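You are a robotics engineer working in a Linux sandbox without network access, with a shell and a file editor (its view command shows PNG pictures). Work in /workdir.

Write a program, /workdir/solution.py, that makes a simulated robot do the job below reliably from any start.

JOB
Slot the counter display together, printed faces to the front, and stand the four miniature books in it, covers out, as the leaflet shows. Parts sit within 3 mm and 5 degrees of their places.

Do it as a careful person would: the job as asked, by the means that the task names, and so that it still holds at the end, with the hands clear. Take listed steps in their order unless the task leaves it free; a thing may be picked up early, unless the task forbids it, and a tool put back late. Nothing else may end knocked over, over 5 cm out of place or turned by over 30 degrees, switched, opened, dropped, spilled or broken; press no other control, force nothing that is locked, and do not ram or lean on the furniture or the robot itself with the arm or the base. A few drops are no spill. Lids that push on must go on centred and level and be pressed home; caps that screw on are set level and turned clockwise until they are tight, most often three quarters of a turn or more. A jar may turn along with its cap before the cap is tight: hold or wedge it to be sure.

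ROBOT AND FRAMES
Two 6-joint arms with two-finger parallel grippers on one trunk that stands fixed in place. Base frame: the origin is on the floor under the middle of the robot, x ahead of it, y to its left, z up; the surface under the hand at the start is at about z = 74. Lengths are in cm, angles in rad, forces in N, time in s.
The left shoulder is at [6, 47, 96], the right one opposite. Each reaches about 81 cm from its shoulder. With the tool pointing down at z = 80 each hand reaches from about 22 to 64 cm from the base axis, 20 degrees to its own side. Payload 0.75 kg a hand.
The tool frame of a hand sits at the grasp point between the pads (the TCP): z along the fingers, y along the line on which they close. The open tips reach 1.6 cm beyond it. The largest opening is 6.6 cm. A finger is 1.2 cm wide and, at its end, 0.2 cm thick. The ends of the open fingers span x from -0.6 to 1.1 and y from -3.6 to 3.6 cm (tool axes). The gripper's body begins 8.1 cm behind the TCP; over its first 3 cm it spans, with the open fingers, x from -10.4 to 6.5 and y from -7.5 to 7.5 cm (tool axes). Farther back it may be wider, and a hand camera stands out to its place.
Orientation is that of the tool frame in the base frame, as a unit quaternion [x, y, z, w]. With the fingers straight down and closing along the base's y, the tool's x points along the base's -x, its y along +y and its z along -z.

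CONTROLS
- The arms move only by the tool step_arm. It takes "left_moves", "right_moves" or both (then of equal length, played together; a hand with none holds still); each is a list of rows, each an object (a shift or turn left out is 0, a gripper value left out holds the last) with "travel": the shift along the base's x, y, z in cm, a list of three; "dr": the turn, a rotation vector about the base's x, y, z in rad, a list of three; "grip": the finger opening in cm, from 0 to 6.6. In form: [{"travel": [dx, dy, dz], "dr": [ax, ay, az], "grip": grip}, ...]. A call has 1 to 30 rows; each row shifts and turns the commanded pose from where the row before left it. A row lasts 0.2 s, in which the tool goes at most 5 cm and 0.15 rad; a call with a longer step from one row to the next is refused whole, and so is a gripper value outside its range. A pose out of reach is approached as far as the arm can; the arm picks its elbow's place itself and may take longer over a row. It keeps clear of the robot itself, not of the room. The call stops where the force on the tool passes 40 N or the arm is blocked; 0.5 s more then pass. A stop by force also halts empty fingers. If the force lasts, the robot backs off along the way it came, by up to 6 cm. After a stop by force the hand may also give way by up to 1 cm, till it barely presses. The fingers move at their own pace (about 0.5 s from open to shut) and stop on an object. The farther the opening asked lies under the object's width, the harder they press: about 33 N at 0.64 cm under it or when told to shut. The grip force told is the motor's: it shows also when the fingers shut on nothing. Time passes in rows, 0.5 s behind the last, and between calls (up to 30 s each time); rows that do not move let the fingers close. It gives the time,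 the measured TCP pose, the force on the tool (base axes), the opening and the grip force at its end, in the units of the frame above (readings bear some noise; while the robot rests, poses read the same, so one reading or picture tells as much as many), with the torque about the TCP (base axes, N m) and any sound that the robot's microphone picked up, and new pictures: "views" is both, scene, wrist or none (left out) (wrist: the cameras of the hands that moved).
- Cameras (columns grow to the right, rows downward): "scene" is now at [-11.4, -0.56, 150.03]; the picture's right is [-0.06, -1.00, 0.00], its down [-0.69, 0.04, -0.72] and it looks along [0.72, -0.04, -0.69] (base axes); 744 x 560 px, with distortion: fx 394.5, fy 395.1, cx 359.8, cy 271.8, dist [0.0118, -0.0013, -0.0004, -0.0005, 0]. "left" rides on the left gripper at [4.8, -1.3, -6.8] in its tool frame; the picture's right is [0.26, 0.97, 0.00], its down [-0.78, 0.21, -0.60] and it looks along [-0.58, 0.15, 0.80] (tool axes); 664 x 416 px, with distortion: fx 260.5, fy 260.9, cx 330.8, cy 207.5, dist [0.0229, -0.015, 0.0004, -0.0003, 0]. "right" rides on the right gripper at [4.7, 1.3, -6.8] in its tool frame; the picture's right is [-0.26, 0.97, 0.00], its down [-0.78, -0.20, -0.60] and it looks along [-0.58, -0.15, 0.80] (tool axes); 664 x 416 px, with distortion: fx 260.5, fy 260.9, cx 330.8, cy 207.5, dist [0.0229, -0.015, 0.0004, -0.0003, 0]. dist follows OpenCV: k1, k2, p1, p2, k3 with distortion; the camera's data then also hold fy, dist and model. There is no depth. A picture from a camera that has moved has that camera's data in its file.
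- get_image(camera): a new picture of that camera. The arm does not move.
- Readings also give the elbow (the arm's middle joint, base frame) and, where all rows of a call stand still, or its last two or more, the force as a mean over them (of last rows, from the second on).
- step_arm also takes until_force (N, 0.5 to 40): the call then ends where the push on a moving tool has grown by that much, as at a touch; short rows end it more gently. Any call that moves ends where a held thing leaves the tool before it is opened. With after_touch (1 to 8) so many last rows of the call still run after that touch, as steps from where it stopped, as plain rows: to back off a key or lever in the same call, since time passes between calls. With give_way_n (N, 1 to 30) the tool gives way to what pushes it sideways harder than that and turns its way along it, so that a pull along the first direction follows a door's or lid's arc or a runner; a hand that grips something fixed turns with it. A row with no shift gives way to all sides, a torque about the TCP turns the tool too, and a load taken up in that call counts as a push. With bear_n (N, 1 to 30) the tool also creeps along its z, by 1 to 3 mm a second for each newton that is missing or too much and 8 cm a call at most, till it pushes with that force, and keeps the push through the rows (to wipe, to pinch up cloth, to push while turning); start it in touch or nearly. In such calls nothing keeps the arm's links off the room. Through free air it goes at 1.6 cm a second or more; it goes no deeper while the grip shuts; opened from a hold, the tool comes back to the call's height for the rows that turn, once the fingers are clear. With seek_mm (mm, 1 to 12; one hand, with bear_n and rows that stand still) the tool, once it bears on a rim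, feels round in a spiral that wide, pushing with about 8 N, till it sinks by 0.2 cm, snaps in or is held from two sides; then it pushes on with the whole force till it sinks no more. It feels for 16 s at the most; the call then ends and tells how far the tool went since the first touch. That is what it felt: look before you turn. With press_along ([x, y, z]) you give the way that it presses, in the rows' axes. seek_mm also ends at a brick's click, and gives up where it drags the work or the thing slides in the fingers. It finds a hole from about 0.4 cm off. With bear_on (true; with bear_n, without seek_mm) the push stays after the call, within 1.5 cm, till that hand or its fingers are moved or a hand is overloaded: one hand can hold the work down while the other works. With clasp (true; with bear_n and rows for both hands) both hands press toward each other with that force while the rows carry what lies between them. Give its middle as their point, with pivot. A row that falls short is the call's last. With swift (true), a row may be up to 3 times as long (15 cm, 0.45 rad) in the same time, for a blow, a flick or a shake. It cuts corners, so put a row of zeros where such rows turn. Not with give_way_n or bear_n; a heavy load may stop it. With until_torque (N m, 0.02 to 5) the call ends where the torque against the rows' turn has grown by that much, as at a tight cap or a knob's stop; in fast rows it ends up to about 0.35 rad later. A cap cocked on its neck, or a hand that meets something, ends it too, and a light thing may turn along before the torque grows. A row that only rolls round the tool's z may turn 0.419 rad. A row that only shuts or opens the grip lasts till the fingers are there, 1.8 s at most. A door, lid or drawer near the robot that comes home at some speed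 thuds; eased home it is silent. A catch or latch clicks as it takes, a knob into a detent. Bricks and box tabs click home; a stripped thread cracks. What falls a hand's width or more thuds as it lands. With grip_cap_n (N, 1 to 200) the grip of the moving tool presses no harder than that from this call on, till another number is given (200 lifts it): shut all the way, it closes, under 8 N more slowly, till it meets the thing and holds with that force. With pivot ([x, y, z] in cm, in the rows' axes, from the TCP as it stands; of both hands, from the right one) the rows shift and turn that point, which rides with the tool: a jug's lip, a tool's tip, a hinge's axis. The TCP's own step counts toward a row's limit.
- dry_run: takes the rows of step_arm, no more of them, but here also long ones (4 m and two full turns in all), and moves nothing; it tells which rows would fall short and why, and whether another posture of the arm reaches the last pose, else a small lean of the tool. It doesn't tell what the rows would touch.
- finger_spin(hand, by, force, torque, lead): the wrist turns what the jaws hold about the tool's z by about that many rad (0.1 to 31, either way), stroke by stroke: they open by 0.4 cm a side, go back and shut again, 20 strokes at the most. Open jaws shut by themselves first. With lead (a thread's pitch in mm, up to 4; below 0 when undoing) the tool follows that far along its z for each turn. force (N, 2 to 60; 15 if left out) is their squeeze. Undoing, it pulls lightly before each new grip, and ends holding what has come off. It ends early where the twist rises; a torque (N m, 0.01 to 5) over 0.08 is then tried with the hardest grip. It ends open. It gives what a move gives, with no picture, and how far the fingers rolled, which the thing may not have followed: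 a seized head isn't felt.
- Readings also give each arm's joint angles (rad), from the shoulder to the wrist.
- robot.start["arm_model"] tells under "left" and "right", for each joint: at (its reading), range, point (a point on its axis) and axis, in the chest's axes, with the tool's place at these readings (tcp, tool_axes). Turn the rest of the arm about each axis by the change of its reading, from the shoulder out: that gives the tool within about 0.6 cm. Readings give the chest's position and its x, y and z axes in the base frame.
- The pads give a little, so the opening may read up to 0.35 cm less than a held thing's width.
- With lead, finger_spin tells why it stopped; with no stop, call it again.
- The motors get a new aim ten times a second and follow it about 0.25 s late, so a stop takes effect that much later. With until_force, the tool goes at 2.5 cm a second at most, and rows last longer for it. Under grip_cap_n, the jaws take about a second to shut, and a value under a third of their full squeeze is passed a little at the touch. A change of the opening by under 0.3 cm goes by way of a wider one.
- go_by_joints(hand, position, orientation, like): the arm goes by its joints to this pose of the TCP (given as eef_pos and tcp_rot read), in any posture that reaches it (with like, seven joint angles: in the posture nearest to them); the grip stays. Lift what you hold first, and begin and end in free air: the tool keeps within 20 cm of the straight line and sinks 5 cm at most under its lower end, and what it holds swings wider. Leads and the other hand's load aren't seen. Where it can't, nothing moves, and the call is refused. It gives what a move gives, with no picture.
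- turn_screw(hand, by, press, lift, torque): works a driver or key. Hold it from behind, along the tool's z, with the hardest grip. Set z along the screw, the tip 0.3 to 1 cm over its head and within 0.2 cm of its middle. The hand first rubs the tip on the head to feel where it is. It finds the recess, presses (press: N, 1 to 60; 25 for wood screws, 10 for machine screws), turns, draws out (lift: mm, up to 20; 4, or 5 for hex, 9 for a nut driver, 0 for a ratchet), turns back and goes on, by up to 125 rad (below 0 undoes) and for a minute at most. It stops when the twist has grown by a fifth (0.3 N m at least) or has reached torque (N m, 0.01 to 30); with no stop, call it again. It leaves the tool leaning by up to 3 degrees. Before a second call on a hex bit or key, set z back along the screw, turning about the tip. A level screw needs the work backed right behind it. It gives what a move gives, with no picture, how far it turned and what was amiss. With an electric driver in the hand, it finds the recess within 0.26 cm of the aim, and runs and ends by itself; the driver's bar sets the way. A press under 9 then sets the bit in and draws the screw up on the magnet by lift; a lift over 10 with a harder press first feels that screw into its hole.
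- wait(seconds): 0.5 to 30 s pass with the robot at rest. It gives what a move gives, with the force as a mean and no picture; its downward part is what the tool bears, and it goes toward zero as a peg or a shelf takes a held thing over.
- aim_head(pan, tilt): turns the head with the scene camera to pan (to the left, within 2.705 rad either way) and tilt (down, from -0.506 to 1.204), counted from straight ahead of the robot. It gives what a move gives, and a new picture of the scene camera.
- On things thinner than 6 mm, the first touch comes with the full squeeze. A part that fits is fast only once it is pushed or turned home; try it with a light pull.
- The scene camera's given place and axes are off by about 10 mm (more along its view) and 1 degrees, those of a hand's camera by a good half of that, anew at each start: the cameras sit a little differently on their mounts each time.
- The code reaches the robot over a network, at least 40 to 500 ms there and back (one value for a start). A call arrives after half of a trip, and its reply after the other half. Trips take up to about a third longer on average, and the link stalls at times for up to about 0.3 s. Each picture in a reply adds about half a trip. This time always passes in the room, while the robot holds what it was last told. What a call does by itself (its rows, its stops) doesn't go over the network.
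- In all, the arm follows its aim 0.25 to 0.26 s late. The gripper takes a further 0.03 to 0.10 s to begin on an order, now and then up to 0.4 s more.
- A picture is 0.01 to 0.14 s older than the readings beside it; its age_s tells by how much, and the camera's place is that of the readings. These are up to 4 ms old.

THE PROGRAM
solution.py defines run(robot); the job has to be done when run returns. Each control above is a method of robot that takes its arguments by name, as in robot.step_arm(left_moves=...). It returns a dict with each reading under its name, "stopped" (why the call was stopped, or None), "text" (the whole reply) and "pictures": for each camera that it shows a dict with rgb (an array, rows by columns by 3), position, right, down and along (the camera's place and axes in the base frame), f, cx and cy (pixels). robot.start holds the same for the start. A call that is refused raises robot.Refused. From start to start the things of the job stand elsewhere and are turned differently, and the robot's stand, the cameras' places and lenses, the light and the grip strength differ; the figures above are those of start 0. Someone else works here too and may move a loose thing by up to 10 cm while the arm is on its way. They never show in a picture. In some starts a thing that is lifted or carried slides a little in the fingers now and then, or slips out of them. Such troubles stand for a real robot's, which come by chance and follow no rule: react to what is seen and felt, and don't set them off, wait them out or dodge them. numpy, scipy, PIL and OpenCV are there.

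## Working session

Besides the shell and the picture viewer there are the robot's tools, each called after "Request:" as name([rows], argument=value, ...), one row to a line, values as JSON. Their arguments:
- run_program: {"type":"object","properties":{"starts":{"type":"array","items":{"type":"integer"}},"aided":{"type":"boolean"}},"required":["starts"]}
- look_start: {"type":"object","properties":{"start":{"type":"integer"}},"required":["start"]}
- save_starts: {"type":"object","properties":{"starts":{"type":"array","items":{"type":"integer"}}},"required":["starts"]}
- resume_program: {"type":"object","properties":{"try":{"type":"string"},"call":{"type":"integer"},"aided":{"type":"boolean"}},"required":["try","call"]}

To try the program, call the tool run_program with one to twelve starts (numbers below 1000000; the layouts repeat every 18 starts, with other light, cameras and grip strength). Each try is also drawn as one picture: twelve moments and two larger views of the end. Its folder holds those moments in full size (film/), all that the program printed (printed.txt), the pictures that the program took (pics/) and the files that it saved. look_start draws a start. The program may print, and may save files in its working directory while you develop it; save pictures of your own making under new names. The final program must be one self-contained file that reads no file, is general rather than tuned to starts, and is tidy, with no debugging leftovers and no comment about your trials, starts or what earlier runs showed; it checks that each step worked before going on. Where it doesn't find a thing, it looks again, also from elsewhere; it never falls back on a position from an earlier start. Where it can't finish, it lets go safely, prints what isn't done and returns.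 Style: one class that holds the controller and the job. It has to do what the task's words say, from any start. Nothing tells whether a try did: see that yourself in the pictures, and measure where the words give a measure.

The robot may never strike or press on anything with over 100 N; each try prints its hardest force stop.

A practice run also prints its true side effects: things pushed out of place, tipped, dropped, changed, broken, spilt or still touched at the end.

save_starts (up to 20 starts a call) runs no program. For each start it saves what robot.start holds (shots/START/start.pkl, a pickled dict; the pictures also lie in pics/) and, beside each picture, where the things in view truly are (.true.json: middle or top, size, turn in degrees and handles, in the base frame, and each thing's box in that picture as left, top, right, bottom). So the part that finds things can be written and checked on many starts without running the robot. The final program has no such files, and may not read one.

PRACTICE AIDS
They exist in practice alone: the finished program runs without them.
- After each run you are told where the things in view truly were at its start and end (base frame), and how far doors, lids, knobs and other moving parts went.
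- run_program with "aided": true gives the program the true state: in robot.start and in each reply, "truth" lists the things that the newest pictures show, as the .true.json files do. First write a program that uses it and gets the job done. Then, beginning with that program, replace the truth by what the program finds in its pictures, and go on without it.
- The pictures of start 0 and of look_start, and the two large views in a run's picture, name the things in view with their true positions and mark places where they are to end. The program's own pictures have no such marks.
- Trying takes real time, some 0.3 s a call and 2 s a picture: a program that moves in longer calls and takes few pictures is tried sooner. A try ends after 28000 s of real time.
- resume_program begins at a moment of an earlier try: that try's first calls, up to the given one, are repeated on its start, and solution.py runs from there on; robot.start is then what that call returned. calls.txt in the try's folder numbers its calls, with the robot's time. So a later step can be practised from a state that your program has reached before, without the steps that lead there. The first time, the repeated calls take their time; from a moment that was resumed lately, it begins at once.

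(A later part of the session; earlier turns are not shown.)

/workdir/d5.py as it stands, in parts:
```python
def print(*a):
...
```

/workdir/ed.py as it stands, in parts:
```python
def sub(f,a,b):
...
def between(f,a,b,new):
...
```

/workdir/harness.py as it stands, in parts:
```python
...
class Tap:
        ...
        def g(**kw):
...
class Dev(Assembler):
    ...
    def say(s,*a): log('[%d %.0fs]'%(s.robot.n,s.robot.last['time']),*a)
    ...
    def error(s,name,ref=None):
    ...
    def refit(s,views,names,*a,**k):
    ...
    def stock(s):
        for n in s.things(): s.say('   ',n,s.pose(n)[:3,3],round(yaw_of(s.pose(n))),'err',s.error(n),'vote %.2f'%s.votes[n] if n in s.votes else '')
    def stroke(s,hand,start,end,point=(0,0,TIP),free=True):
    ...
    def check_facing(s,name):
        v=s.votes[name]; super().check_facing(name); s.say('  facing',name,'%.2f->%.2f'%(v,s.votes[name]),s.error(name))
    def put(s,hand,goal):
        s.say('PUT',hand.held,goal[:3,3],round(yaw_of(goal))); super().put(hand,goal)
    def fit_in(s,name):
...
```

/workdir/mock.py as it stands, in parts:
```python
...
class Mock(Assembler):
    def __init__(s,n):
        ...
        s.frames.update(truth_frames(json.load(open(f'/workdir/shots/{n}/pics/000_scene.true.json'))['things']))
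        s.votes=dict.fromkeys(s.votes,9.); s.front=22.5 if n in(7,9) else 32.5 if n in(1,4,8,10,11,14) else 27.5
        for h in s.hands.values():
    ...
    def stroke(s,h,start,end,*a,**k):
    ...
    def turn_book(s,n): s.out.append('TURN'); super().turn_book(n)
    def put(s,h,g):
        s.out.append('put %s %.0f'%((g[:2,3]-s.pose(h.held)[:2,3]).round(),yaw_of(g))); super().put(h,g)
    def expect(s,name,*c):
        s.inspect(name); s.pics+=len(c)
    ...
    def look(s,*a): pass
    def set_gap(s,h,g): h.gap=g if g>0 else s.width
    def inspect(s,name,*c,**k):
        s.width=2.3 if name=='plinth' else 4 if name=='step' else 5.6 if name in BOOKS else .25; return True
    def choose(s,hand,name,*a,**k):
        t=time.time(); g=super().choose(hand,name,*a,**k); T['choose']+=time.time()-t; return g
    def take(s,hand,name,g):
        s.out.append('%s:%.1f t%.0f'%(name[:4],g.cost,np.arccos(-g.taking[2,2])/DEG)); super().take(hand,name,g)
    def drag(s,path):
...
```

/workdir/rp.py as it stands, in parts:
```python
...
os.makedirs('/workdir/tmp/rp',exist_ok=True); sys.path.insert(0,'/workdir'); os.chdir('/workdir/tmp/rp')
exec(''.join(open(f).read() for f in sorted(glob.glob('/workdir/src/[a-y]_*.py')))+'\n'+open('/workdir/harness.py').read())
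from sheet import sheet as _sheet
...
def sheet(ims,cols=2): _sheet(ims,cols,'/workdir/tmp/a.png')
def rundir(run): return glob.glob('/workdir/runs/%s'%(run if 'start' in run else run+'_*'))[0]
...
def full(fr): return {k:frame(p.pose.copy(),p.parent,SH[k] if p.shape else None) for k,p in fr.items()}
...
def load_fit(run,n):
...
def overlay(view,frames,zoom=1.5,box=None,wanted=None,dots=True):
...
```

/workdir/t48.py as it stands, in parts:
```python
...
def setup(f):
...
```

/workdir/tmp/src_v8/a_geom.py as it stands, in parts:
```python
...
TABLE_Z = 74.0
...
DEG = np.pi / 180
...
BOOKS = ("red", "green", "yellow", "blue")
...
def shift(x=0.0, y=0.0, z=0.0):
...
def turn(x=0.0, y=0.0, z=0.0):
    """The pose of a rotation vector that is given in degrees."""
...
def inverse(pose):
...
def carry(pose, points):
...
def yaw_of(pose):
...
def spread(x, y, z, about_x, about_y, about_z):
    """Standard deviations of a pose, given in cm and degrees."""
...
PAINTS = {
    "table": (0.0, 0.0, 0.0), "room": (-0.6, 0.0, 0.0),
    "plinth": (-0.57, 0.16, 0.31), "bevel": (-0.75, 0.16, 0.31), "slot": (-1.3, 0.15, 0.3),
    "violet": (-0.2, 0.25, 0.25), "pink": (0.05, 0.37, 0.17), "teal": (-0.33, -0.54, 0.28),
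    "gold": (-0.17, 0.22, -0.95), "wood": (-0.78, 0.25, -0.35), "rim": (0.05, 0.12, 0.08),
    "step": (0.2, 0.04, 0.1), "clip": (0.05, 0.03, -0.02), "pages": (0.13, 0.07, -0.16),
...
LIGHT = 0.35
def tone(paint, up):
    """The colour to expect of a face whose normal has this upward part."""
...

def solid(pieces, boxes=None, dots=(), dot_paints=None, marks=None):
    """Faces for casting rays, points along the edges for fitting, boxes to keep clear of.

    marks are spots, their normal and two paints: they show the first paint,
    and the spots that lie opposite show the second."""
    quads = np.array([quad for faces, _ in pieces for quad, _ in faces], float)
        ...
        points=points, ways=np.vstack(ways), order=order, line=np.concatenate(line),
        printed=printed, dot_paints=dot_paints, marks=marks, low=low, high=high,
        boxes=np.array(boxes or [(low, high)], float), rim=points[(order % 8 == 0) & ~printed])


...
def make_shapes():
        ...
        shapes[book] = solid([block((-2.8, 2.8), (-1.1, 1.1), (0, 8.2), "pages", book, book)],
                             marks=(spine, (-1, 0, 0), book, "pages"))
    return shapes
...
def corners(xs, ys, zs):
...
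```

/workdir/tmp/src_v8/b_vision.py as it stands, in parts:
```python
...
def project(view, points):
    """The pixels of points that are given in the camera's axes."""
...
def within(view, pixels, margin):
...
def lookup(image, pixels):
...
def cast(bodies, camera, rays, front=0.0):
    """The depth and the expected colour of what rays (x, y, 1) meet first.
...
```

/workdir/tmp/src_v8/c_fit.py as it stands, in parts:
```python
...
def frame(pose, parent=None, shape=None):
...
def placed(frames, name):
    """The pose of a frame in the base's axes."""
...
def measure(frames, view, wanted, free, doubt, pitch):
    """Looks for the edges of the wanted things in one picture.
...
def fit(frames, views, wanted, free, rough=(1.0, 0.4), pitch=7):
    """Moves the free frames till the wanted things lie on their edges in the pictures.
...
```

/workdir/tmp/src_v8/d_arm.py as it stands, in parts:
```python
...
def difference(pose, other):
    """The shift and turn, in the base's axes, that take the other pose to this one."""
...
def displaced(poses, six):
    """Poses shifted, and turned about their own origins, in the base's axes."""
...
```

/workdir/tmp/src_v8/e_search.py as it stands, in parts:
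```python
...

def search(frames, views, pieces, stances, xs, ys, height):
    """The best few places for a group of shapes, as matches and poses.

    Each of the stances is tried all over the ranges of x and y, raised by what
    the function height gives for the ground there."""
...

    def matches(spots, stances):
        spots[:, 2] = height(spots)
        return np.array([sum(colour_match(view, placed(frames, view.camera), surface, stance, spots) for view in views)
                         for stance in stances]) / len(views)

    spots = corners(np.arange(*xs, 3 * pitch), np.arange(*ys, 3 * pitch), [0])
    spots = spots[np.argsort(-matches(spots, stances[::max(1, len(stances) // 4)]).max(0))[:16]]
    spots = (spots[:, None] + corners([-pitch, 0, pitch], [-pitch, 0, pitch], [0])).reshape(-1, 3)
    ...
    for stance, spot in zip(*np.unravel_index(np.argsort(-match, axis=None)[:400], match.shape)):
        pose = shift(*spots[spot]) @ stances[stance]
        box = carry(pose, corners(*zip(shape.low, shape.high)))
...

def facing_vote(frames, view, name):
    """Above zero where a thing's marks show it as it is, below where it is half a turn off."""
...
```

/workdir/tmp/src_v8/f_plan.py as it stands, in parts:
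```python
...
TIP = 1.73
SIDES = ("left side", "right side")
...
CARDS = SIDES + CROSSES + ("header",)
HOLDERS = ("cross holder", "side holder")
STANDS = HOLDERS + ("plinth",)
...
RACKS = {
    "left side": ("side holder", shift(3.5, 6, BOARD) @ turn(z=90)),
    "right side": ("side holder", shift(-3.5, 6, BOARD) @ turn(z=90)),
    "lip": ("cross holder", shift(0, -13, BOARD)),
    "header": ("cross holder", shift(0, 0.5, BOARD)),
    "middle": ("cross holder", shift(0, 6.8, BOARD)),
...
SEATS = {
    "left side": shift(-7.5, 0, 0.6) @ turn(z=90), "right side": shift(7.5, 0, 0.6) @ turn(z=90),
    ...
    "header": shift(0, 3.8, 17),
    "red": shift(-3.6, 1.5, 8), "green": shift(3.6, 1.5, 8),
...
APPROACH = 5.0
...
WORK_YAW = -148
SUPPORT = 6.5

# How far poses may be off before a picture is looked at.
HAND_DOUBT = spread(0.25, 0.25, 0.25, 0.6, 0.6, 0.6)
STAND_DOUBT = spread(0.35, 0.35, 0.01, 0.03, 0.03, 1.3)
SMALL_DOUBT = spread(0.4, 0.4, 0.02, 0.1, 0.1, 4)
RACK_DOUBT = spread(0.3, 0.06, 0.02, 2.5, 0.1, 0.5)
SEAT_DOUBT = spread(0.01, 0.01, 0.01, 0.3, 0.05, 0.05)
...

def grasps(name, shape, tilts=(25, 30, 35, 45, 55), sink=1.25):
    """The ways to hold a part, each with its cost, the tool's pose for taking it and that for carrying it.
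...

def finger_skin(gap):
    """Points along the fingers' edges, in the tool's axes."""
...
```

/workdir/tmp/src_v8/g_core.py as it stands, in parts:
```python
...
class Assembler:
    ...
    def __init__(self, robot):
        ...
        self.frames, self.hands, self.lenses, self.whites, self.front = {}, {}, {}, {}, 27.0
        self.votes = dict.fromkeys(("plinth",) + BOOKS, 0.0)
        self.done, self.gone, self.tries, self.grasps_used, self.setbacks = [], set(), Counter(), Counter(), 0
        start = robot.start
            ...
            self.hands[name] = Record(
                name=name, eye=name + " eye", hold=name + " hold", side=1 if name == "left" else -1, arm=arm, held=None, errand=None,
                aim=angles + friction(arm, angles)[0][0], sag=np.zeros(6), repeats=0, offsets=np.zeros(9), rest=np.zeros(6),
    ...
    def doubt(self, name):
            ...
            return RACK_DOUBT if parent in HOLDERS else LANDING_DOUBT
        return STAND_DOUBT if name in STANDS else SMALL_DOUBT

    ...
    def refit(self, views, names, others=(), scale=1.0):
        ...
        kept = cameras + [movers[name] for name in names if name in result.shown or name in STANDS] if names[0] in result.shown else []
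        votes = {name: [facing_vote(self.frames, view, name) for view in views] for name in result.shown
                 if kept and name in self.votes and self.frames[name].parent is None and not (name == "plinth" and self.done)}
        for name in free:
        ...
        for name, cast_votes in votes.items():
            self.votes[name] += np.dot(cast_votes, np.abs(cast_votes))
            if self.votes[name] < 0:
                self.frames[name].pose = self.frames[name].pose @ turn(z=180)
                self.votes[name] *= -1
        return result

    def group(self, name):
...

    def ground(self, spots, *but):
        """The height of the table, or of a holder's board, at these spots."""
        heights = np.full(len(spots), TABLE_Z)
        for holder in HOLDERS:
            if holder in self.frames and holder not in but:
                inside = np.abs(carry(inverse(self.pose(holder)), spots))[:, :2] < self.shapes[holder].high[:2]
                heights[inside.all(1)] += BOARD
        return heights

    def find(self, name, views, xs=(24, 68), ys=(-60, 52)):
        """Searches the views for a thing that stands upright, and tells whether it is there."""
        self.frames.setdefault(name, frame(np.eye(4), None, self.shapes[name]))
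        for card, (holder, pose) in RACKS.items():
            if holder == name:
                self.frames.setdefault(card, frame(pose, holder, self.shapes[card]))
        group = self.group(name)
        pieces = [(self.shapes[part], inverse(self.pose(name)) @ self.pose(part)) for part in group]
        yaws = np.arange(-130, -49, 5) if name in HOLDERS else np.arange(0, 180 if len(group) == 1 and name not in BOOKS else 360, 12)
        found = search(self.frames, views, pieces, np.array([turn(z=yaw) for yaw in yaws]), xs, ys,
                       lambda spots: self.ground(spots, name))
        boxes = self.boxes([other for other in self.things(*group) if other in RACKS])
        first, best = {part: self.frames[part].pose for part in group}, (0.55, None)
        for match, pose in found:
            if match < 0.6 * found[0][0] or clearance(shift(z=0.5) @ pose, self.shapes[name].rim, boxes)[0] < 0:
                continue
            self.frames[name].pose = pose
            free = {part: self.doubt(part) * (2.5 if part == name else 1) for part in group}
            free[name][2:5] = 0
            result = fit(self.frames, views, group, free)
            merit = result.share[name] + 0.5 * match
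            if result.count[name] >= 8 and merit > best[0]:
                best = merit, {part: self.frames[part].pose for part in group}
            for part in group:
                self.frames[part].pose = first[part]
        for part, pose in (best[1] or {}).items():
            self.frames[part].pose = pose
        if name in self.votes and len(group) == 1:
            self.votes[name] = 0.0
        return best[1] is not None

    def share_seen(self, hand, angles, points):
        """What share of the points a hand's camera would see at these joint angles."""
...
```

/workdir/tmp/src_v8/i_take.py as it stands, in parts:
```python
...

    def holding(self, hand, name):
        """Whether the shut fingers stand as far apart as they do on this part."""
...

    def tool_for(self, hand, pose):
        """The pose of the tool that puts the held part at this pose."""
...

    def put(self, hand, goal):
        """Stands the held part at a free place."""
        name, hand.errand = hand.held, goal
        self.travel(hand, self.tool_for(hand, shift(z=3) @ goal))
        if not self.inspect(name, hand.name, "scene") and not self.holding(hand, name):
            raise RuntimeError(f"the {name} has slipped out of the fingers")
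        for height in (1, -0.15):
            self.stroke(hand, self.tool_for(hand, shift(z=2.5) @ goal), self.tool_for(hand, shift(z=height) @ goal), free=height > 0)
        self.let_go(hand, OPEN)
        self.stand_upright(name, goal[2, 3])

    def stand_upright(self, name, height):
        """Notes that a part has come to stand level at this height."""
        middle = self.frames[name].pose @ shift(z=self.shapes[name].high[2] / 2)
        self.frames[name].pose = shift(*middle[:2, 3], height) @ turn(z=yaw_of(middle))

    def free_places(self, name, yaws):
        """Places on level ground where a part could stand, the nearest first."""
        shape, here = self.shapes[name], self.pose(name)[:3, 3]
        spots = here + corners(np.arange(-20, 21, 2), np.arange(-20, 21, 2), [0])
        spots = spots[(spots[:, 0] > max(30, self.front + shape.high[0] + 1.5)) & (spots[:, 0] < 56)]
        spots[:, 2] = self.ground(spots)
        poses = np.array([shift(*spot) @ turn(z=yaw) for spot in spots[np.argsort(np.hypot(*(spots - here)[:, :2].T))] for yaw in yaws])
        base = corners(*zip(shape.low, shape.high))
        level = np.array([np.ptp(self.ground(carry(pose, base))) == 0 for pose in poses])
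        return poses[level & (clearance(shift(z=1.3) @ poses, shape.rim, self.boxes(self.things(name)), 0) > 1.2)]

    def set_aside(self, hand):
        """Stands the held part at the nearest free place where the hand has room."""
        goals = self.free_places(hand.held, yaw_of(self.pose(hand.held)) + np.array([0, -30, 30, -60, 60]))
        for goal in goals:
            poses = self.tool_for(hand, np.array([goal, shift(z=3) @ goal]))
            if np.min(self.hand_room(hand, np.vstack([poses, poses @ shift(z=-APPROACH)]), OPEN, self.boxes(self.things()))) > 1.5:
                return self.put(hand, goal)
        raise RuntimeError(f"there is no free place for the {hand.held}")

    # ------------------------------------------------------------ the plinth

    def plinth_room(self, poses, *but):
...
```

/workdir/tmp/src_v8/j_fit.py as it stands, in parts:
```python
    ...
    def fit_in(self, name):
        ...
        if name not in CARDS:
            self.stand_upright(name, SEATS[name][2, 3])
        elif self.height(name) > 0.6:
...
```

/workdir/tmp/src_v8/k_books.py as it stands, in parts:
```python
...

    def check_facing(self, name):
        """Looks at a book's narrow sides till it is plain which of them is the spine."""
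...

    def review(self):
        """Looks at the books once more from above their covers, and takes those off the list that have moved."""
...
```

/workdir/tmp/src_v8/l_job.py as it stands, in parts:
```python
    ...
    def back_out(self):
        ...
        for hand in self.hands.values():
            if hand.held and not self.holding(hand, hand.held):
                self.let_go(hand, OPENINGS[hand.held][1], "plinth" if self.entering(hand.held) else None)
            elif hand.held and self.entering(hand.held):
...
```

```bash
cd /workdir && python3 mock.py "m.assemble(); m.withdraw()" 0 3 5 6 10 12 > tmp/mock_before.txt & 
cd /workdir && sleep 3 && cat ed.py && cat t48.py && python3 - <<'E'
from ed import *
# shapes
sub('a','''def solid(pieces, boxes=None, dots=(), dot_paints=None, marks=None):
    """Faces for casting rays, points along the edges for fitting, boxes to keep clear of.

    marks are spots, their normal and two paints: they show the first paint,
    and the spots that lie opposite show the second."""''','''def solid(pieces, boxes=None, dots=(), dot_paints=None, marks=None, title=None):
    """Faces for casting rays, points along the edges for fitting, boxes to keep clear of.

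    marks are spots, their normal and two paints: they show the first paint,
    and the spots that lie opposite show the second.  title are lettered spots on the same face."""''')
sub('a','marks=marks, low=low','marks=marks, title=title, low=low')
sub('a','''                             marks=(spine, (-1, 0, 0), book, "pages"))''','''                             marks=(spine, (-1, 0, 0), book, "pages"),
                             title=corners([-2.81], np.linspace(-0.5, 0.5, 5), np.linspace(4.6, 7.4, 15)))''')
s=open('/workdir/src/e_search.py').read()
s=s[:s.index('def facing_vote')]+'''def stances(shape, yaws, tilts=((0, 0),)):
    """Poses of a shape, tilted about x and y and then turned, with its middle over the origin and its lowest corner on the ground."""
    poses = np.array([turn(z=yaw) @ turn(y=about_y) @ turn(x=about_x) for about_x, about_y in tilts for yaw in yaws])
    poses[:, :2, 3] = -poses[:, :2, 2] * shape.high[2] / 2
    poses[:, 2, 3] = -(poses[:, 2, :3] @ corners(*zip(shape.low, shape.high)).T).min(1)
    return poses


def level(pose):
    return abs(pose[2, 2]) > 0.99999


def half_turns(shape):
    """What turns a shape back to front, and what turns it upside down, in its own place."""
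    return turn(z=180), shift(z=shape.high[2]) @ turn(x=180)


def glimpse(frames, view, pose, spots, normal):
    """The colours at spots on a face at this pose, and how well each of them shows."""
    back = inverse(placed(frames, view.camera))
    bodies = [(part.shape, back @ placed(frames, name)) for name, part in frames.items() if part.shape]
    points = carry(back @ pose, spots)
    pixels = project(view, points)
    open_by = -((back @ pose)[:3, :3] @ normal) @ points.T / (points ** 2).sum(1) * view.focal[0]
    shown = (within(view, pixels, 3) & (points[:, 2] > 2) & (open_by > 1.2)
             & (lookup(view.hidden, pixels[:, None])[:, 0] == 0))
    if shown.any():
        shown[shown] = cast(bodies, inverse(back), points[shown] / points[shown, 2:])[0] > points[shown, 2] - 0.1
    return lookup(view.colours, pixels[:, None])[:, 0], shown * np.minimum(open_by / 3, 2)


def facing_vote(frames, view, name):
    """Above zero where a thing's marks show it as it is, below where it is back to front."""
    shape, pose = frames[name].shape, placed(frames, name)
    spots, normal, *paints = shape.marks
    leanings = []
    for way in (pose, pose @ half_turns(shape)[0]):
        colours, weights = glimpse(frames, view, way, spots, normal)
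        first, second = (np.linalg.norm((colours - tone(paint, 0)) * [LIGHT, 1, 1], axis=1) for paint in paints)
        leanings.append(np.mean(weights * (second - first) / (first + second)))
    return leanings[0] - leanings[1]


def title_vote(frames, view, name):
    """Above zero where a thing shows lettering in its title's place, below where it does so upside down."""
    shape, pose = frames[name].shape, placed(frames, name)
    if shape.title is None:
        return 0.0
    halves = [glimpse(frames, view, way, shape.title, shape.marks[1]) for way in (pose, pose @ half_turns(shape)[1])]
    weights = np.minimum(halves[0][1], halves[1][1])
    weights = np.minimum(weights[1:], weights[:-1]) * (np.diff(shape.title[:, 1]) == 0)
    upper, lower = (np.mean(weights * np.abs(np.diff(colours[:, 0]))) for colours, _ in halves)
    return weights.mean() * (upper - lower) / (upper + lower + 0.03)
'''
s=s.replace('''def search(frames, views, pieces, stances, xs, ys, height):''','''def search(frames, views, pieces, ways, xs, ys, height):''').replace('Each of the stances is tried','Each of the ways to stand is tried').replace('''def matches(spots, stances):''','''def matches(spots, ways):''').replace('for stance in stances])','for stance in ways])').replace('stances[::max(1, len(stances) // 4)]','ways[::max(1, len(ways) // 4)]').replace('matches(spots, stances)','matches(spots, ways)').replace('@ stances[stance]','@ ways[stance]')
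open('/workdir/src/e_search.py','w').write(s)

between('f','def grasps(','def finger_skin','''def grasps(name, shape):
    """The ways to hold a part, each with its cost, the tool's pose for taking it and that for carrying it.

    A card that is taken with a lean straightens up between the fingers.  The
    header is best held with the camera on its printed side."""
    top = shape.high[2]
    if name in SIDES:
        ways = [(abs(tilt) / 25, (3.2 - tilt / 80, 0, 11.2), tilt, 0, 0) for tilt in range(-50, 11, 10)]
    elif name in BOOKS:
        ways = [(abs(tilt - 35) / 20 + 6 * (1.7 - depth), (0, 0, top - depth), tilt, 0, -90)
                for tilt in (25, 30, 35, 45, 55) for depth in (1.7, 1.25)]
    elif name == "step":
        ways = [(tilt / 25 + abs(x) / 3 + 2.3 - depth, (x, 0, top - depth), tilt, 0, 0)
                for tilt in (0, 10, 20, 30) for x in (2, 0, -2, -4) for depth in (2.3, 1.6)]
    else:
        ways = [(tilt / 30 + abs(x) / 3 + lean / 3, (x, 0, top - (2.2 if top > 10 and lean < 6 else 1.4)), tilt, lean, 0)
                for tilt in (0, 10, 20, 30, 45, 60) for x in (0, -3, 3, 6) for lean in ((0, 5, 10, 15) if top > 8 else (0,))]
    flips = (0.7, 0.0) if name == "header" else (0.0, 0.33)
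    return sorted([(cost + flips[flip], pinch(tip, tilt, flip, lean, across), pinch(tip, tilt, flip, 0, across))
                   for cost, tip, tilt, lean, across in ways for flip in (0, 1)], key=lambda way: way[0])


def all_round(shape):
    """The tool's poses for holding a book from any side, across its width or its thickness."""
    return [pinch((0, 0, shape.high[2] / 2 + 2.2 * np.cos(tilt * DEG)), tilt, flip, 0, across) @ shift(z=0.4)
            for tilt, flip, across in product(range(-180, 180, 15), (0, 1), (-90, 0))]


''')
sub('f','''RACK_DOUBT =''','''FALLEN_DOUBT = spread(0.4, 0.4, 0.4, 4, 4, 4)
RACK_DOUBT =''')
sub('f','''SUPPORT = 6.5
''','''SUPPORT = 6.5

# The tilts about x and y in which a fallen book is searched for, and those in which one can be laid down.
TUMBLES = list(product(range(0, 180, 30), range(-90, 91, 30)))[:3] + list(product(range(0, 180, 30), range(-90, 91, 30)))[4:]
RESTS = ((0, 0), (90, 0), (-90, 0), (0, 90), (0, -90))
''')
sub('f','list(product(range(0, 180, 30), range(-90, 91, 30)))[:3] + list(product(range(0, 180, 30), range(-90, 91, 30)))[4:]','[tilts for tilts in product(range(0, 180, 30), range(-90, 91, 30)) if any(tilts)]')

sub('g','''        self.votes = dict.fromkeys(("plinth",) + BOOKS, 0.0)
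''','''        self.votes = {name: np.zeros(2) for name in ("plinth",) + BOOKS}
''')
sub('g','''        return STAND_DOUBT if name in STANDS else SMALL_DOUBT''','''        return STAND_DOUBT if name in STANDS else SMALL_DOUBT if parent or level(self.pose(name)) else FALLEN_DOUBT''')
sub('g','''        votes = {name: [facing_vote(self.frames, view, name) for view in views] for name in result.shown
                 if kept and name in self.votes and self.frames[name].parent is None and not (name == "plinth" and self.done)}''','''        votes = {name: np.array([(facing_vote(self.frames, view, name), title_vote(self.frames, view, name)) for view in views])
                 for name in result.shown
                 if kept and name in self.votes and self.frames[name].parent is None and not (name == "plinth" and self.done)}''')
sub('g','''            self.votes[name] += np.dot(cast_votes, np.abs(cast_votes))
            if self.votes[name] < 0:
                self.frames[name].pose = self.frames[name].pose @ turn(z=180)
                self.votes[name] *= -1
        return result
''','''            self.count_votes(name, cast_votes)
        return result

    def count_votes(self, name, votes):
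        """Adds up what speaks for a thing's facing and for its being the right way up, and turns it over where more speaks against."""
        totals = self.votes[name] + (votes * np.abs(votes)).sum(0)
        for total, half_turn in zip(totals, half_turns(self.shapes[name])):
            if total < 0:
                self.frames[name].pose = self.frames[name].pose @ half_turn
        self.votes[name] = np.abs(totals)
''')
between('g','    def ground(','    def share_seen','''    def ground(self, spots, *but):
        """The height of the table, of a holder's board or of the display's floors at these spots."""
        heights = np.full(len(spots), TABLE_Z)
        for name in HOLDERS + ("plinth", "step") * ("step" in self.done):
            if name in self.frames and name not in but:
                top = self.shapes[name].boxes[0, 1]
                heights[(np.abs(carry(inverse(self.pose(name)), spots))[:, :2] < top[:2]).all(1)] += top[2]
        return heights

    def find(self, name, views, xs=(24, 68), ys=(-60, 52)):
        """Searches the views for a thing, and tells whether it is there.  After a trouble, a book may have fallen over."""
        self.frames.setdefault(name, frame(np.eye(4), None, self.shapes[name]))
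        for card, (holder, pose) in RACKS.items():
            if holder == name:
                self.frames.setdefault(card, frame(pose, holder, self.shapes[card]))
        group, shape = self.group(name), self.shapes[name]
        pieces = [(self.shapes[part], inverse(self.pose(name)) @ self.pose(part)) for part in group]
        yaws = np.arange(-130, -49, 5) if name in HOLDERS else np.arange(0, 180 if len(group) == 1 and name not in BOOKS else 360, 12)
        kinds = [stances(shape, yaws)]
        if name in BOOKS and self.setbacks and self.done:
            kinds.append(stances(shape, range(0, 360, 20), TUMBLES))
        found = [entry for ways in kinds for entry in search(self.frames, views, pieces, ways, xs, ys, lambda spots: self.ground(spots, name))]
        boxes = self.boxes([other for other in self.things(*group) if other in RACKS and other not in self.done])
        first, best = {part: self.frames[part].pose for part in group}, (0.55, None)
        for match, pose in found:
            if match < 0.6 * max(entry[0] for entry in found) or clearance(shift(z=0.5) @ pose, shape.rim, boxes)[0] < 0:
                continue
            self.frames[name].pose = pose
            free = {part: self.doubt(part) * (2.5 if part == name else 1) for part in group}
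            free[name][2:5] *= not level(pose)
            result = fit(self.frames, views, group, free)
            merit = result.share[name] + 0.5 * match - 0.1 * (not level(pose))
            if result.count[name] >= 8 and merit > best[0]:
                best = merit, {part: self.frames[part].pose for part in group}
            for part in group:
                self.frames[part].pose = first[part]
        for part, pose in (best[1] or {}).items():
            self.frames[part].pose = pose
        if name in self.votes and len(group) == 1 and best[1]:
            self.votes[name] = np.array([0, 9.0 * level(self.pose(name))])
        return best[1] is not None

''')

between('i','    def choose(','    def expect','''    def strain(self, hand, places, grip, gap, boxes, entries=()):
        """For places of a part, what it costs to come to this grip on it and to lift it.  Over 100 rules it out.

        entries are poses that the part passes, in its place's axes."""
        poses = np.vstack([places @ grip, places @ grip @ shift(z=-APPROACH), LIFT @ places @ grip,
                           *(places @ entry @ grip for entry in entries)])
        room, clear = (values.reshape(-1, len(places)).min(0) for values in self.hand_room(hand, poses, gap, boxes))
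        return np.dot([1, 3, 4], np.maximum([3 - room, 1.5 - room, 0.8 - clear], 0)) + 100 * ((room < 0.3) | (clear < 0.1))

    def staleness(self, name, grip):
        """After a trouble, grasps that are not yet tried come first."""
        return 1.5 * self.grasps_used[name, grip.tobytes()] * bool(self.setbacks)

    def choose(self, hand, name, goal, entries=()):
        """The best grasp for taking a part and setting it down at the goal.

        The step's ends are alike, so its own axes may be turned round."""
        boxes = self.boxes(self.things(name))
        best, halves = Record(cost=np.inf), (0, 180) if name == "step" and self.frames[name].parent is None else (0,)
        for (cost, *grips), half in product(grasps(name, self.shapes[name]), halves):
            cost += self.staleness(name, grips[0])
            for place, passes, grip, gap in zip((self.pose(name) @ turn(z=half), goal), ((), entries), grips, OPENINGS[name]):
                if cost < best.cost:
                    cost += self.strain(hand, place[None], grip, gap, boxes, passes)[0]
            if cost < best.cost:
                best = Record(cost=cost, taking=grips[0], carrying=grips[1], half=half)
        self.frames[name].pose = self.frames[name].pose @ turn(z=best.half)
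        return best

''')
between('i','    def holding(','    def tool_for','''    def span(self, name, grip):
        """How wide a part is between the fingers, and how far they open for it."""
        width = 0.3 if name in CARDS else np.abs(grip[:3, 1]) @ (self.shapes[name].high - self.shapes[name].low)
        return width, min(OPENINGS[name][0], width + 2.2)

    def holding(self, hand):
        """Whether the shut fingers stand as far apart as they do on the part that they took."""
        return max(0.4 * hand.width, hand.width - 0.5) < hand.gap < hand.width + 0.3

    def take(self, hand, name, grasp):
        """Grasps a part and lifts it out of its place."""
        if grasp.cost > 100:
            raise RuntimeError(f"there is no way to grasp the {name}")
        self.grasps_used[name, grasp.taking.tobytes()] += 1
        hand.width, gap = self.span(name, grasp.taking)
        tool, top = self.pose(name) @ grasp.taking, carry(self.pose(name), self.shapes[name].rim)[:, 2].max()
        depth = min((top - carry(tool, [0, 0, TIP])[2]) / -tool[2, 2], 3.3)
        self.reach(hand, name, grasp.taking, gap, depth, (0.25, 0.15, 0.3))
        self.set_gap(hand, 0.0)
        if not self.holding(hand):
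            self.let_go(hand, gap)
            raise RuntimeError(f"the fingers missed the {name}")
        rise = shift(*self.pose(name)[:3, 2] * 2.5) if name in CARDS else shift(z=2.5)
        hand.held = name
        self.frames[hand.hold].pose = shift(z=TIP - 0.3)
        self.frames[name].parent = hand.hold
        self.frames[name].pose = inverse(grasp.carrying @ self.frames[hand.hold].pose)
        self.slide(hand, rise @ self.pose(hand.name), 0.6, free=False)

''')
between('i','    def put(','    # ------------------------------------------------------------ the plinth','''    def put(self, hand, goal):
        """Sets the held part down at a free place."""
        name, hand.errand = hand.held, goal
        self.travel(hand, self.tool_for(hand, shift(z=3) @ goal))
        if not self.inspect(name, hand.name, "scene") and not self.holding(hand):
            raise RuntimeError(f"the {name} has slipped out of the fingers")
        for height in (1, -0.15):
            self.stroke(hand, self.tool_for(hand, shift(z=2.5) @ goal), self.tool_for(hand, shift(z=height) @ goal), free=height > 0)
        self.let_go(hand, min(OPEN, hand.width + 2.2))
        self.come_to_rest(name, goal)

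    def come_to_rest(self, name, place):
        """Notes that a part rests as it would at this place, but for a level shift and turn."""
        middle = shift(z=self.shapes[name].high[2] / 2)
        six = difference(self.frames[name].pose @ middle, place @ middle) * [1, 1, 0, 0, 0, 1]
        self.frames[name].pose = displaced(place @ middle, six) @ inverse(middle)

    def free_places(self, name, ways):
        """Places on level ground where a part could rest in these ways, the nearest first."""
        shape, here = self.shapes[name], self.pose(name)[:3, 3]
        spots = here + corners(np.arange(-20, 21, 2), np.arange(-20, 21, 2), [0])
        spots[:, 2] = self.ground(spots)
        spots = spots[(spots[:, 0] > max(30, self.front + shape.high[0] + 1.5)) & (spots[:, 0] < 56) & (spots[:, 2] < TABLE_Z + 1)]
        poses = np.vstack([shift(*spot) @ ways for spot in spots[np.argsort(np.hypot(*(spots - here)[:, :2].T))]])
        base = (poses[:, :3, :3] @ corners(*zip(shape.low, shape.high)).T + poses[:, :3, 3:]).transpose(0, 2, 1)
        poses = poses[np.ptp(self.ground(base.reshape(-1, 3)).reshape(-1, 8), axis=1) == 0]
        return poses[clearance(shift(z=1.3) @ poses, shape.rim, self.boxes(self.things(name)), 0) > 1.2]

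    def set_aside(self, hand):
        """Stands the held part at the nearest free place where the hand has room."""
        yaws = yaw_of(self.pose(hand.held)) + np.array([0, -30, 30, -60, 60])
        for goal in self.free_places(hand.held, stances(self.shapes[hand.held], yaws)):
            poses = self.tool_for(hand, np.array([goal, shift(z=3) @ goal]))
            if np.min(self.hand_room(hand, np.vstack([poses, poses @ shift(z=-APPROACH)]), OPEN, self.boxes(self.things()))) > 1.5:
                return self.put(hand, goal)
        raise RuntimeError(f"there is no free place for the {hand.held}")

''')
sub('j','self.stand_upright(name, SEATS[name][2, 3])','self.come_to_rest(name, SEATS[name])')
between('k','    def check_facing(','    def review','''    def watch_side(self, name, pose):
        """Looks at that narrow side of a book which faces along the x axis of this pose."""
        hand = self.worker(name)
        self.watch(hand, carry(pose, corners([2.9], [0], [2, 4, 6, 8])), yaw_of(pose), 38 + 25 * abs(pose[2, 0]))
        if not self.inspect(name, hand.name, "scene"):
            raise RuntimeError(f"the {name} is not where it was")

    def check_facing(self, name):
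        """Looks at a book's narrow sides till it is plain which of them is the spine, and at which end that has its title."""
        for side in (1, -1):
            if self.votes[name][0] < 0.5:
                self.watch_side(name, self.pose(name) @ turn(z=0 if self.pose(name)[1, 0] * side > 0 else 180))
        if self.votes[name][1] < 0.5 and self.pose(name)[2, 0] < 0.7:
            self.watch_side(name, self.pose(name) @ turn(z=180))

    def strains(self, name, places, grips):
        """A table of what it costs to hold a book by each of the grips at each of the places."""
        hand, boxes = self.worker(name), self.boxes(self.things(name))
        table = np.full((len(grips), len(places)), 100.0)
        for row, grip in zip(table, grips):
            down = -(places @ grip)[:, 2, 2]
            able = (down > 0.4) & (self.angles_for(hand, places @ grip)[1] > 0.3)
            if able.any():
                row[able] = 3 * (1 - down[able]) + self.strain(hand, places[able], grip, self.span(name, grip)[1], boxes)
        return table

    def plan_turn(self, name):
        """The first of up to three moves that stand a book where it can be taken from the side of its cover."""
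        shape, pose = self.shapes[name], self.pose(name)
        grips, usual = all_round(shape), [grip for _, grip, _ in grasps(name, shape)]
        taking = self.strains(name, pose[None], grips) + [[self.staleness(name, grip)] for grip in grips]
        goals = self.free_places(name, stances(shape, range(-10, 350, 30), RESTS[:1] if pose[2, 2] > 0.9 else RESTS))
        if taking.min() >= 100 or not len(goals):
            return Record(cost=np.inf)
        goals = goals[np.linspace(0, np.sqrt(len(goals) - 1), 1000).__pow__(2).astype(int)]
        holding = self.strains(name, goals, grips) + 0.05 * np.linalg.norm(goals[:, :2, 3] - pose[:2, 3], axis=1)
        onward = (self.strains(name, goals, usual) + self.strains(name, self.seat(name)[None], usual)).min(0) + 100 * (goals[:, 2, 2] < 0.9)
        for _ in range(2):
            onward = np.minimum(onward, 6 + (holding + (holding + onward).min(1, keepdims=True)).min(0))
        costs = taking + holding + onward
        grip, goal = np.unravel_index(costs.argmin(), costs.shape)
        return Record(cost=costs.min(), name=name, taking=grips[grip], carrying=grips[grip], goal=goals[goal])

    def turn_book(self, names):
        """Moves that one of these books which is soonest made ready to be taken."""
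        plans = [plan for plan in map(self.plan_turn, names) if plan.cost < 100]
        if not plans:
            raise RuntimeError("none of the books can be reached")
        plan = min(plans, key=lambda plan: plan.cost)
        hand = self.worker(plan.name)
        self.take(hand, plan.name, plan)
        self.put(hand, plan.goal)
        self.expect(plan.name, hand.name, "scene")

    def next_book(self, names):
        """The book that is easiest to put in, the left ones first.  Where none can be as it stands or lies, one is turned."""
        for _ in range(7):
            for name in names:
                self.check_facing(name)
            costs = [self.grasp_for(name).cost + 0.3 * SEATS[name][0, 3] + 1.1 - 3 * bool(self.frames[name].parent)
                     + 100 * (self.pose(name)[2, 2] < 0.9) for name in names]
            if min(costs) < 90:
                return names[np.argmin(costs)]
            self.turn_book([name for name in names if self.frames[name].parent is None])
        raise RuntimeError("none of the books can be reached")

''')
sub('l','''            if hand.held and not self.holding(hand, hand.held):
                self.let_go(hand, OPENINGS[hand.held][1], "plinth" if self.entering(hand.held) else None)''','''            if hand.held and not self.holding(hand):
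                self.let_go(hand, OPENINGS[hand.held][1], "plinth" if hand.held in CARDS and self.entering(hand.held) else None)''')
sub('g','held=None, errand=None,','held=None, width=0.0, errand=None,')
E
wait; cat tmp/mock_before.txt
```

```text
def sub(f,a,b):
    f=f if '.' in f else __import__('glob').glob('/workdir/src/%s_*'%f)[0]
    s=open(f).read(); assert s.count(a)==1,(f,s.count(a),a); open(f,'w').write(s.replace(a,b))
def between(f,a,b,new):
    f=f if '.' in f else __import__('glob').glob('/workdir/src/%s_*'%f)[0]
    s=open(f).read(); i=s.index(a); j=s.index(b,i) if b else len(s); open(f,'w').write(s[:i]+new+s[j:])
from rp import *
import time
def setup(f):
    a=Assembler.__new__(Assembler); a.shapes=SH; a.frames=full(f.before); a.gone=set(); a.votes={}; a.setbacks=0
    a.done=[n for n,p in a.frames.items() if p.parent=='plinth' and n!=f.names[0]]
    a.hands={h:Record(name=h,hold=h+" hold",held=next((n for n,p in a.frames.items() if p.parent==h+' hold'),None)) for h in HANDS}; a.learn_offsets=lambda *x:None
    a.look=lambda *c:f.views
    return a
if __name__=='__main__':
  for run,n in (('027_start94',28),('026_start71',93),('026_start82',94),('024_start60',31),('026_start73',17)):
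    f=load_fit(run,n); a=setup(f); name=f.names[0]; t=time.time(); b=a.pose(name)
    ok=a.inspect(name,*HANDS)
    print(run,n,name,ok,(untwist(inverse(b)@a.pose(name))*[1,1,1,57,57,57]).round(2),'was',(untwist(inverse(b)@placed(f.after,name))*[1,1,1,57,57,57]).round(2),a.refit(f.views,f.names).share[name],time.time()-t)
    if n==28: sheet([overlay(v,a.frames,750,'auto',[name]) for v in f.views])
0 [36.  -6.1] 504s 190p 19cpu step:0.0 t0 | put [  6. -28.] -87 | drag 40 r3.0 f4.4 | left:1.2 t30 | righ:1.2 t30 | step:0.7 t0 | back:1.5 t30 | midd:0.0 t0 | lip:2.2 t0 | head:0.0 t0 | red:0.9 t35 | yell:2.0 t35 | gree:1.5 t35 | blue:2.0 t35
3 [36. -9.] 532s 196p 27cpu step:0.0 t0 | put [  8. -27.] -77 | drag -124 r2.0 f4.4 | left:1.2 t30 | righ:1.6 t40 | step:0.7 t0 | back:0.0 t0 | midd:0.0 t0 | lip:2.2 t0 | head:0.0 t0 | yell:2.0 t35 | gree:0.9 t35 | blue:2.0 t35 | TURN | red:0.0 t0 | put [-0. -0.] -100 | red:1.5 t35
5 [36.  -6.2] 501s 192p 24cpu drag -129 r2.0 f2.7 | drag -41 r2.0 f4.4 | left:1.2 t30 | righ:1.2 t30 | step:0.7 t0 | back:1.1 t20 | midd:0.0 t0 | lip:2.2 t0 | head:0.0 t0 | red:0.9 t35 | yell:2.0 t35 | gree:1.5 t35 | blue:2.0 t35
6 [36.   -6.25] 469s 186p 23cpu drag -87 r3.9 f4.4 | left:1.2 t30 | righ:1.2 t30 | step:0.7 t0 | back:1.0 t30 | midd:0.0 t0 | lip:2.2 t0 | head:0.0 t0 | red:0.9 t35 | yell:2.5 t35 | gree:1.5 t35 | blue:2.0 t35
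10 [41.   -1.85] 456s 186p 18cpu drag -9 r2.4 f4.4 | left:1.2 t30 | righ:1.0 t20 | step:1.8 t10 | back:5.7 t46 | midd:0.3 t10 | lip:2.6 t10 | head:0.7 t20 | red:0.9 t35 | yell:2.0 t35 | gree:1.5 t35 | blue:2.0 t35
12 [36.   -5.95] 469s 186p 19cpu drag 172 r2.2 f2.1 | left:1.2 t30 | righ:1.2 t30 | step:0.7 t0 | back:2.6 t21 | midd:0.0 t0 | lip:2.2 t0 | head:0.0 t0 | red:0.9 t35 | yell:2.2 t35 | gree:2.0 t35 | blue:2.0 t35
```

```bash
cd /workdir && python3 - <<'E'
from ed import *
sub('k','goals = goals[np.linspace(0, np.sqrt(len(goals) - 1), 1000).__pow__(2).astype(int)]','goals = goals[np.unique((np.linspace(0, 1, 900) ** 2 * (len(goals) - 1)).astype(int))]')
sub('e','''def level(pose):
    return abs(pose[2, 2]) > 0.99999''','''def level(pose):
    return abs(pose[2, 2]) > np.cos(2 * DEG)''')
sub('g','if name in BOOKS and self.setbacks and self.done:','if name in BOOKS and self.setbacks:')
sub('mock.py','s.votes=dict.fromkeys(s.votes,9.)','s.votes={k:np.array([9.,9.]) for k in s.votes}')
sub('mock.py','h.gap=g if g>0 else s.width','h.gap=g if g>0 else h.width if s.width>2.4 else s.width')
sub('harness.py',"'vote %.2f'%s.votes[n] if n in s.votes else ''","s.votes.get(n,'')")
sub('harness.py',"s.say('  facing',name,'%.2f->%.2f'%(v,s.votes[name]),s.error(name))","(v==s.votes[name]).all() or s.say('  facing',name,v,s.votes[name],s.error(name),'up',s.pose(name)[2,:3])")
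sub('harness.py',"np.arccos(-g.taking[2,2])/DEG)); super()","np.arccos(-(s.pose(name)@g.taking)[2,2])/DEG),'across %.1f'%s.span(name,g.taking)[0],'up',s.pose(name)[2,:3]); super()")
sub('harness.py',"goal[:3,3],round(yaw_of(goal)))","goal[:3,3],round(yaw_of(goal)),'up',goal[2,:3])")
E
cat > t52.py <<'E'
from t48 import *
def stub(f):
    a=setup(f); a.setbacks=1; a.votes={k:np.array([9.,9.]) for k in BOOKS}
    a.done=[n for n,p in a.frames.items() if p.parent=='plinth']; return a
def err(a,f,name):
    t=[t for t in f.truth if t['name'].startswith(name)][0]
    mid=a.pose(name)@shift(z=4.1)
    return mid[:3,3]-t['centre'],a.pose(name)[2,:3],t['foot_top_z']
if __name__=='__main__':
  ims=[]
  for run,name,ns in (('029_start114','green',(103,104,105)),('029_start120','red',None)):
    if ns is None:
        n=len(glob.glob(rundir(run)+'/fit_*')); ns=(n-2,n-1,n)
    for n in ns:
        f=load_fit(run,n); a=stub(f); t=time.time(); x,y=a.pose(name)[:2,3]
        ok=a.find(name,f.views,(x-12,x+12),(y-12,y+12))
        print(run,n,ok,*err(a,f,name),'%.1fs'%(time.time()-t))
        if not ok: ok=a.find(name,f.views); print('   all',ok,*err(a,f,name),'%.1fs'%(time.time()-t))
        r=a.refit(f.views,[name],a.things(name)); print('    ',r.share[name],r.count[name],name in r.shown,*err(a,f,name),a.votes[name],a.pose(name)[:3,2])
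        ims+=[overlay(v,a.frames,300,'auto',[name]) for v in f.views if measure(a.frames,v,[name],{},np.zeros((0,0)),5)]
  sheet(ims,5)
E
python3 t52.py
```

```text
029_start114 103 False [ -6.71 -17.03  17.46] [-0.18 -0.02  0.98] [74.8, 78.5] 14.3s
   all True [ 0.58 -0.25  0.38] [0.29 0.96 0.04] [74.8, 78.5] 29.3s
     0.7641745115581312 76 True [ 0.5  -0.26  0.13] [ 0.3  -0.96 -0.01] [74.8, 78.5] [0.   0.07] [ 0.5   0.86 -0.01]
029_start114 104 False [ -6.71 -17.03  17.46] [-0.18 -0.02  0.98] [74.8, 78.5] 14.7s
   all True [ 0.75 -0.03 -0.18] [0.33 0.94 0.01] [74.8, 78.5] 30.6s
     0.9333256963473647 67 True [ 0.64 -0.3  -0.13] [0.34 0.94 0.03] [74.8, 78.5] [0. 0.] [-0.52 -0.85  0.03]
029_start114 105 False [ -6.71 -17.03  17.46] [-0.18 -0.02  0.98] [74.8, 78.5] 13.0s
   all True [ 0.43 -0.44  0.34] [0.32 0.95 0.04] [74.8, 78.5] 27.6s
     0.8457914449400821 59 True [ 0.43 -0.34  0.11] [ 0.31 -0.95 -0.04] [74.8, 78.5] [0.   0.12] [ 0.52  0.86 -0.04]
029_start120 97 True [0.32 0.13 0.1 ] [-1. -0. -0.] [74.0, 79.6] 14.0s
     0.6826473502225654 43 True [ 0.34  0.11 -0.09] [ 1.  0. -0.] [74.0, 79.6] [0.08 0.6 ] [-0.06 -1.   -0.  ]
029_start120 98 False [0.99 2.3  8.26] [-0.05 -0.08  1.  ] [74.0, 79.6] 13.0s
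   all False [0.99 2.3  8.26] [-0.05 -0.08  1.  ] [74.0, 79.6] 29.4s
     0.020563671083161324 66 False [0.99 2.3  8.26] [-0.05 -0.08  1.  ] [74.0, 79.6] [9. 9.] [ 0.06 -0.07  1.  ]
029_start120 99 True [0.37 0.16 0.07] [-1.   -0.02 -0.01] [74.0, 79.6] 13.4s
     0.65164734068371 42 True [ 0.36  0.1  -0.09] [ 1.    0.01 -0.  ] [74.0, 79.6] [0.04 0.51] [-0.04 -1.   -0.  ]
```

View /workdir/tmp/a.png

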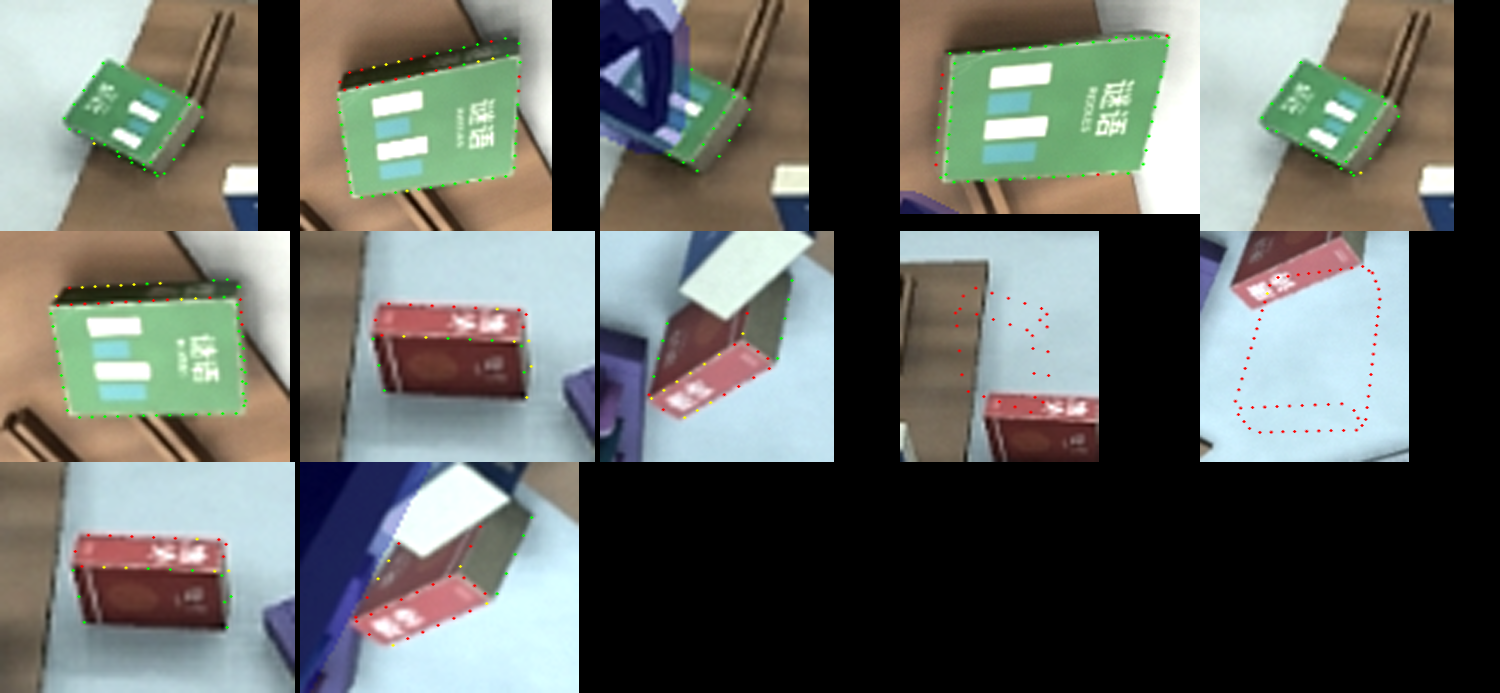

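```bash
cd /workdir && cat > t53.py <<'E'
from t52 import *
FACES={'front':(corners([-2.3,2.3],[-1.11],np.linspace(4.2,7.8,6)),(0,-1,0)),'back':(corners([-2.3,2.3],[1.11],np.linspace(1.8,4,6)),(0,1,0)),
 'spine':(corners([-2.81],[-.5,0,.5],np.linspace(1.3,4,5)),(-1,0,0)),'fore':(corners([2.81],[-.5,0,.5],np.linspace(1.3,7,5)),(1,0,0)),
 'top':(corners([-2,0,2],[-.5,0,.5],[8.21]),(0,0,1)),'foot':(corners([-2,0,2],[-.5,0,.5],[-.01]),(0,0,-1))}
def report(a,views,name):
    for v in views:
        for k,(sp,n) in FACES.items():
            c,w=glimpse(a.frames,v,a.pose(name),sp,n)
            if (w>.4).sum()>=4: print('  ',name,v.camera[:5],k,'up %.2f'%(a.pose(name)[2,:3]@n),np.median(c[w>.4],0),'w %.1f'%w.mean())
if __name__=='__main__':
  for run,name,ns in (('029_start114','green',(103,104)),('029_start120','red',(97,99))):
    for n in ns:
        f=load_fit(run,n); a=stub(f)
        a.find(name,f.views); a.refit(f.views,[name],a.things(name))
        if name=='red' and a.pose(name)[2,0]>0: a.frames[name].pose=a.pose(name)@turn(z=180)
        print(run,n,PAINTS[name],PAINTS['pages']); report(a,f.views,name)
        for o in BOOKS:
            if o!=name and n==ns[0]: report(a,f.views[1:2],o)
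E
python3 t53.py
```

```text
029_start114 103 (-0.5, -0.38, -0.15) (0.13, 0.07, -0.16)
   green scene front up 0.96 [-0.73 -0.41 -0.14] w 0.9
   green scene foot up 0.01 [-0.71  0.09 -0.21] w 0.6
   green left  front up 0.96 [-0.49 -0.35 -0.11] w 2.0
   green left  spine up -0.30 [-1.97 -0.06 -0.56] w 0.8
   red left  front up -0.00 [-1.11  0.94 -0.59] w 0.7
   red left  top up 1.00 [ 0.06  0.08 -0.11] w 0.2
   blue left  front up -0.00 [-0.73 -0.09  0.27] w 0.5
   blue left  spine up -0.00 [-1.43 -0.24  0.54] w 1.5
   blue left  top up 1.00 [ 0.2   0.05 -0.09] w 1.5
029_start114 104 (-0.5, -0.38, -0.15) (0.13, 0.07, -0.16)
   green scene top up 0.03 [-0.82  0.1  -0.21] w 0.7
   green left  back up 0.94 [-0.61 -0.43 -0.14] w 2.0
   green left  top up 0.03 [-0.64  0.05 -0.2 ] w 0.6
029_start120 97 (-0.82, 0.92, -0.65) (0.13, 0.07, -0.16)
   red scene front up 0.00 [-1.41  0.67 -0.39] w 0.7
   red scene spine up 1.00 [-0.51  0.74 -0.4 ] w 1.0
   red left  front up 0.00 [-1.15  0.61 -0.3 ] w 0.6
   red left  spine up 1.00 [-0.39  0.62 -0.3 ] w 1.2
   red left  foot up 0.00 [-0.8   0.08 -0.23] w 1.1
   green left  top up 1.00 [ 0.07  0.06 -0.13] w 2.0
   yellow left  front up -0.00 [-1.09  0.18 -1.28] w 1.5
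   yellow left  spine up 0.00 [-0.86  0.15 -0.71] w 0.7
   yellow left  top up 1.00 [ 0.01  0.06 -0.13] w 2.0
   blue left  front up -0.00 [-0.96 -0.19  0.38] w 0.7
   blue left  top up 1.00 [ 0.12  0.06 -0.13] w 1.9
029_start120 99 (-0.82, 0.92, -0.65) (0.13, 0.07, -0.16)
   red scene front up 0.00 [-1.45  0.69 -0.42] w 0.7
   red scene spine up 1.00 [-0.51  0.73 -0.4 ] w 1.0
   red left  front up 0.00 [-0.8   0.54 -0.3 ] w 0.3
   red left  spine up 1.00 [-0.34  0.66 -0.32] w 1.0
   red left  foot up 0.00 [-0.68  0.1  -0.22] w 1.3
```

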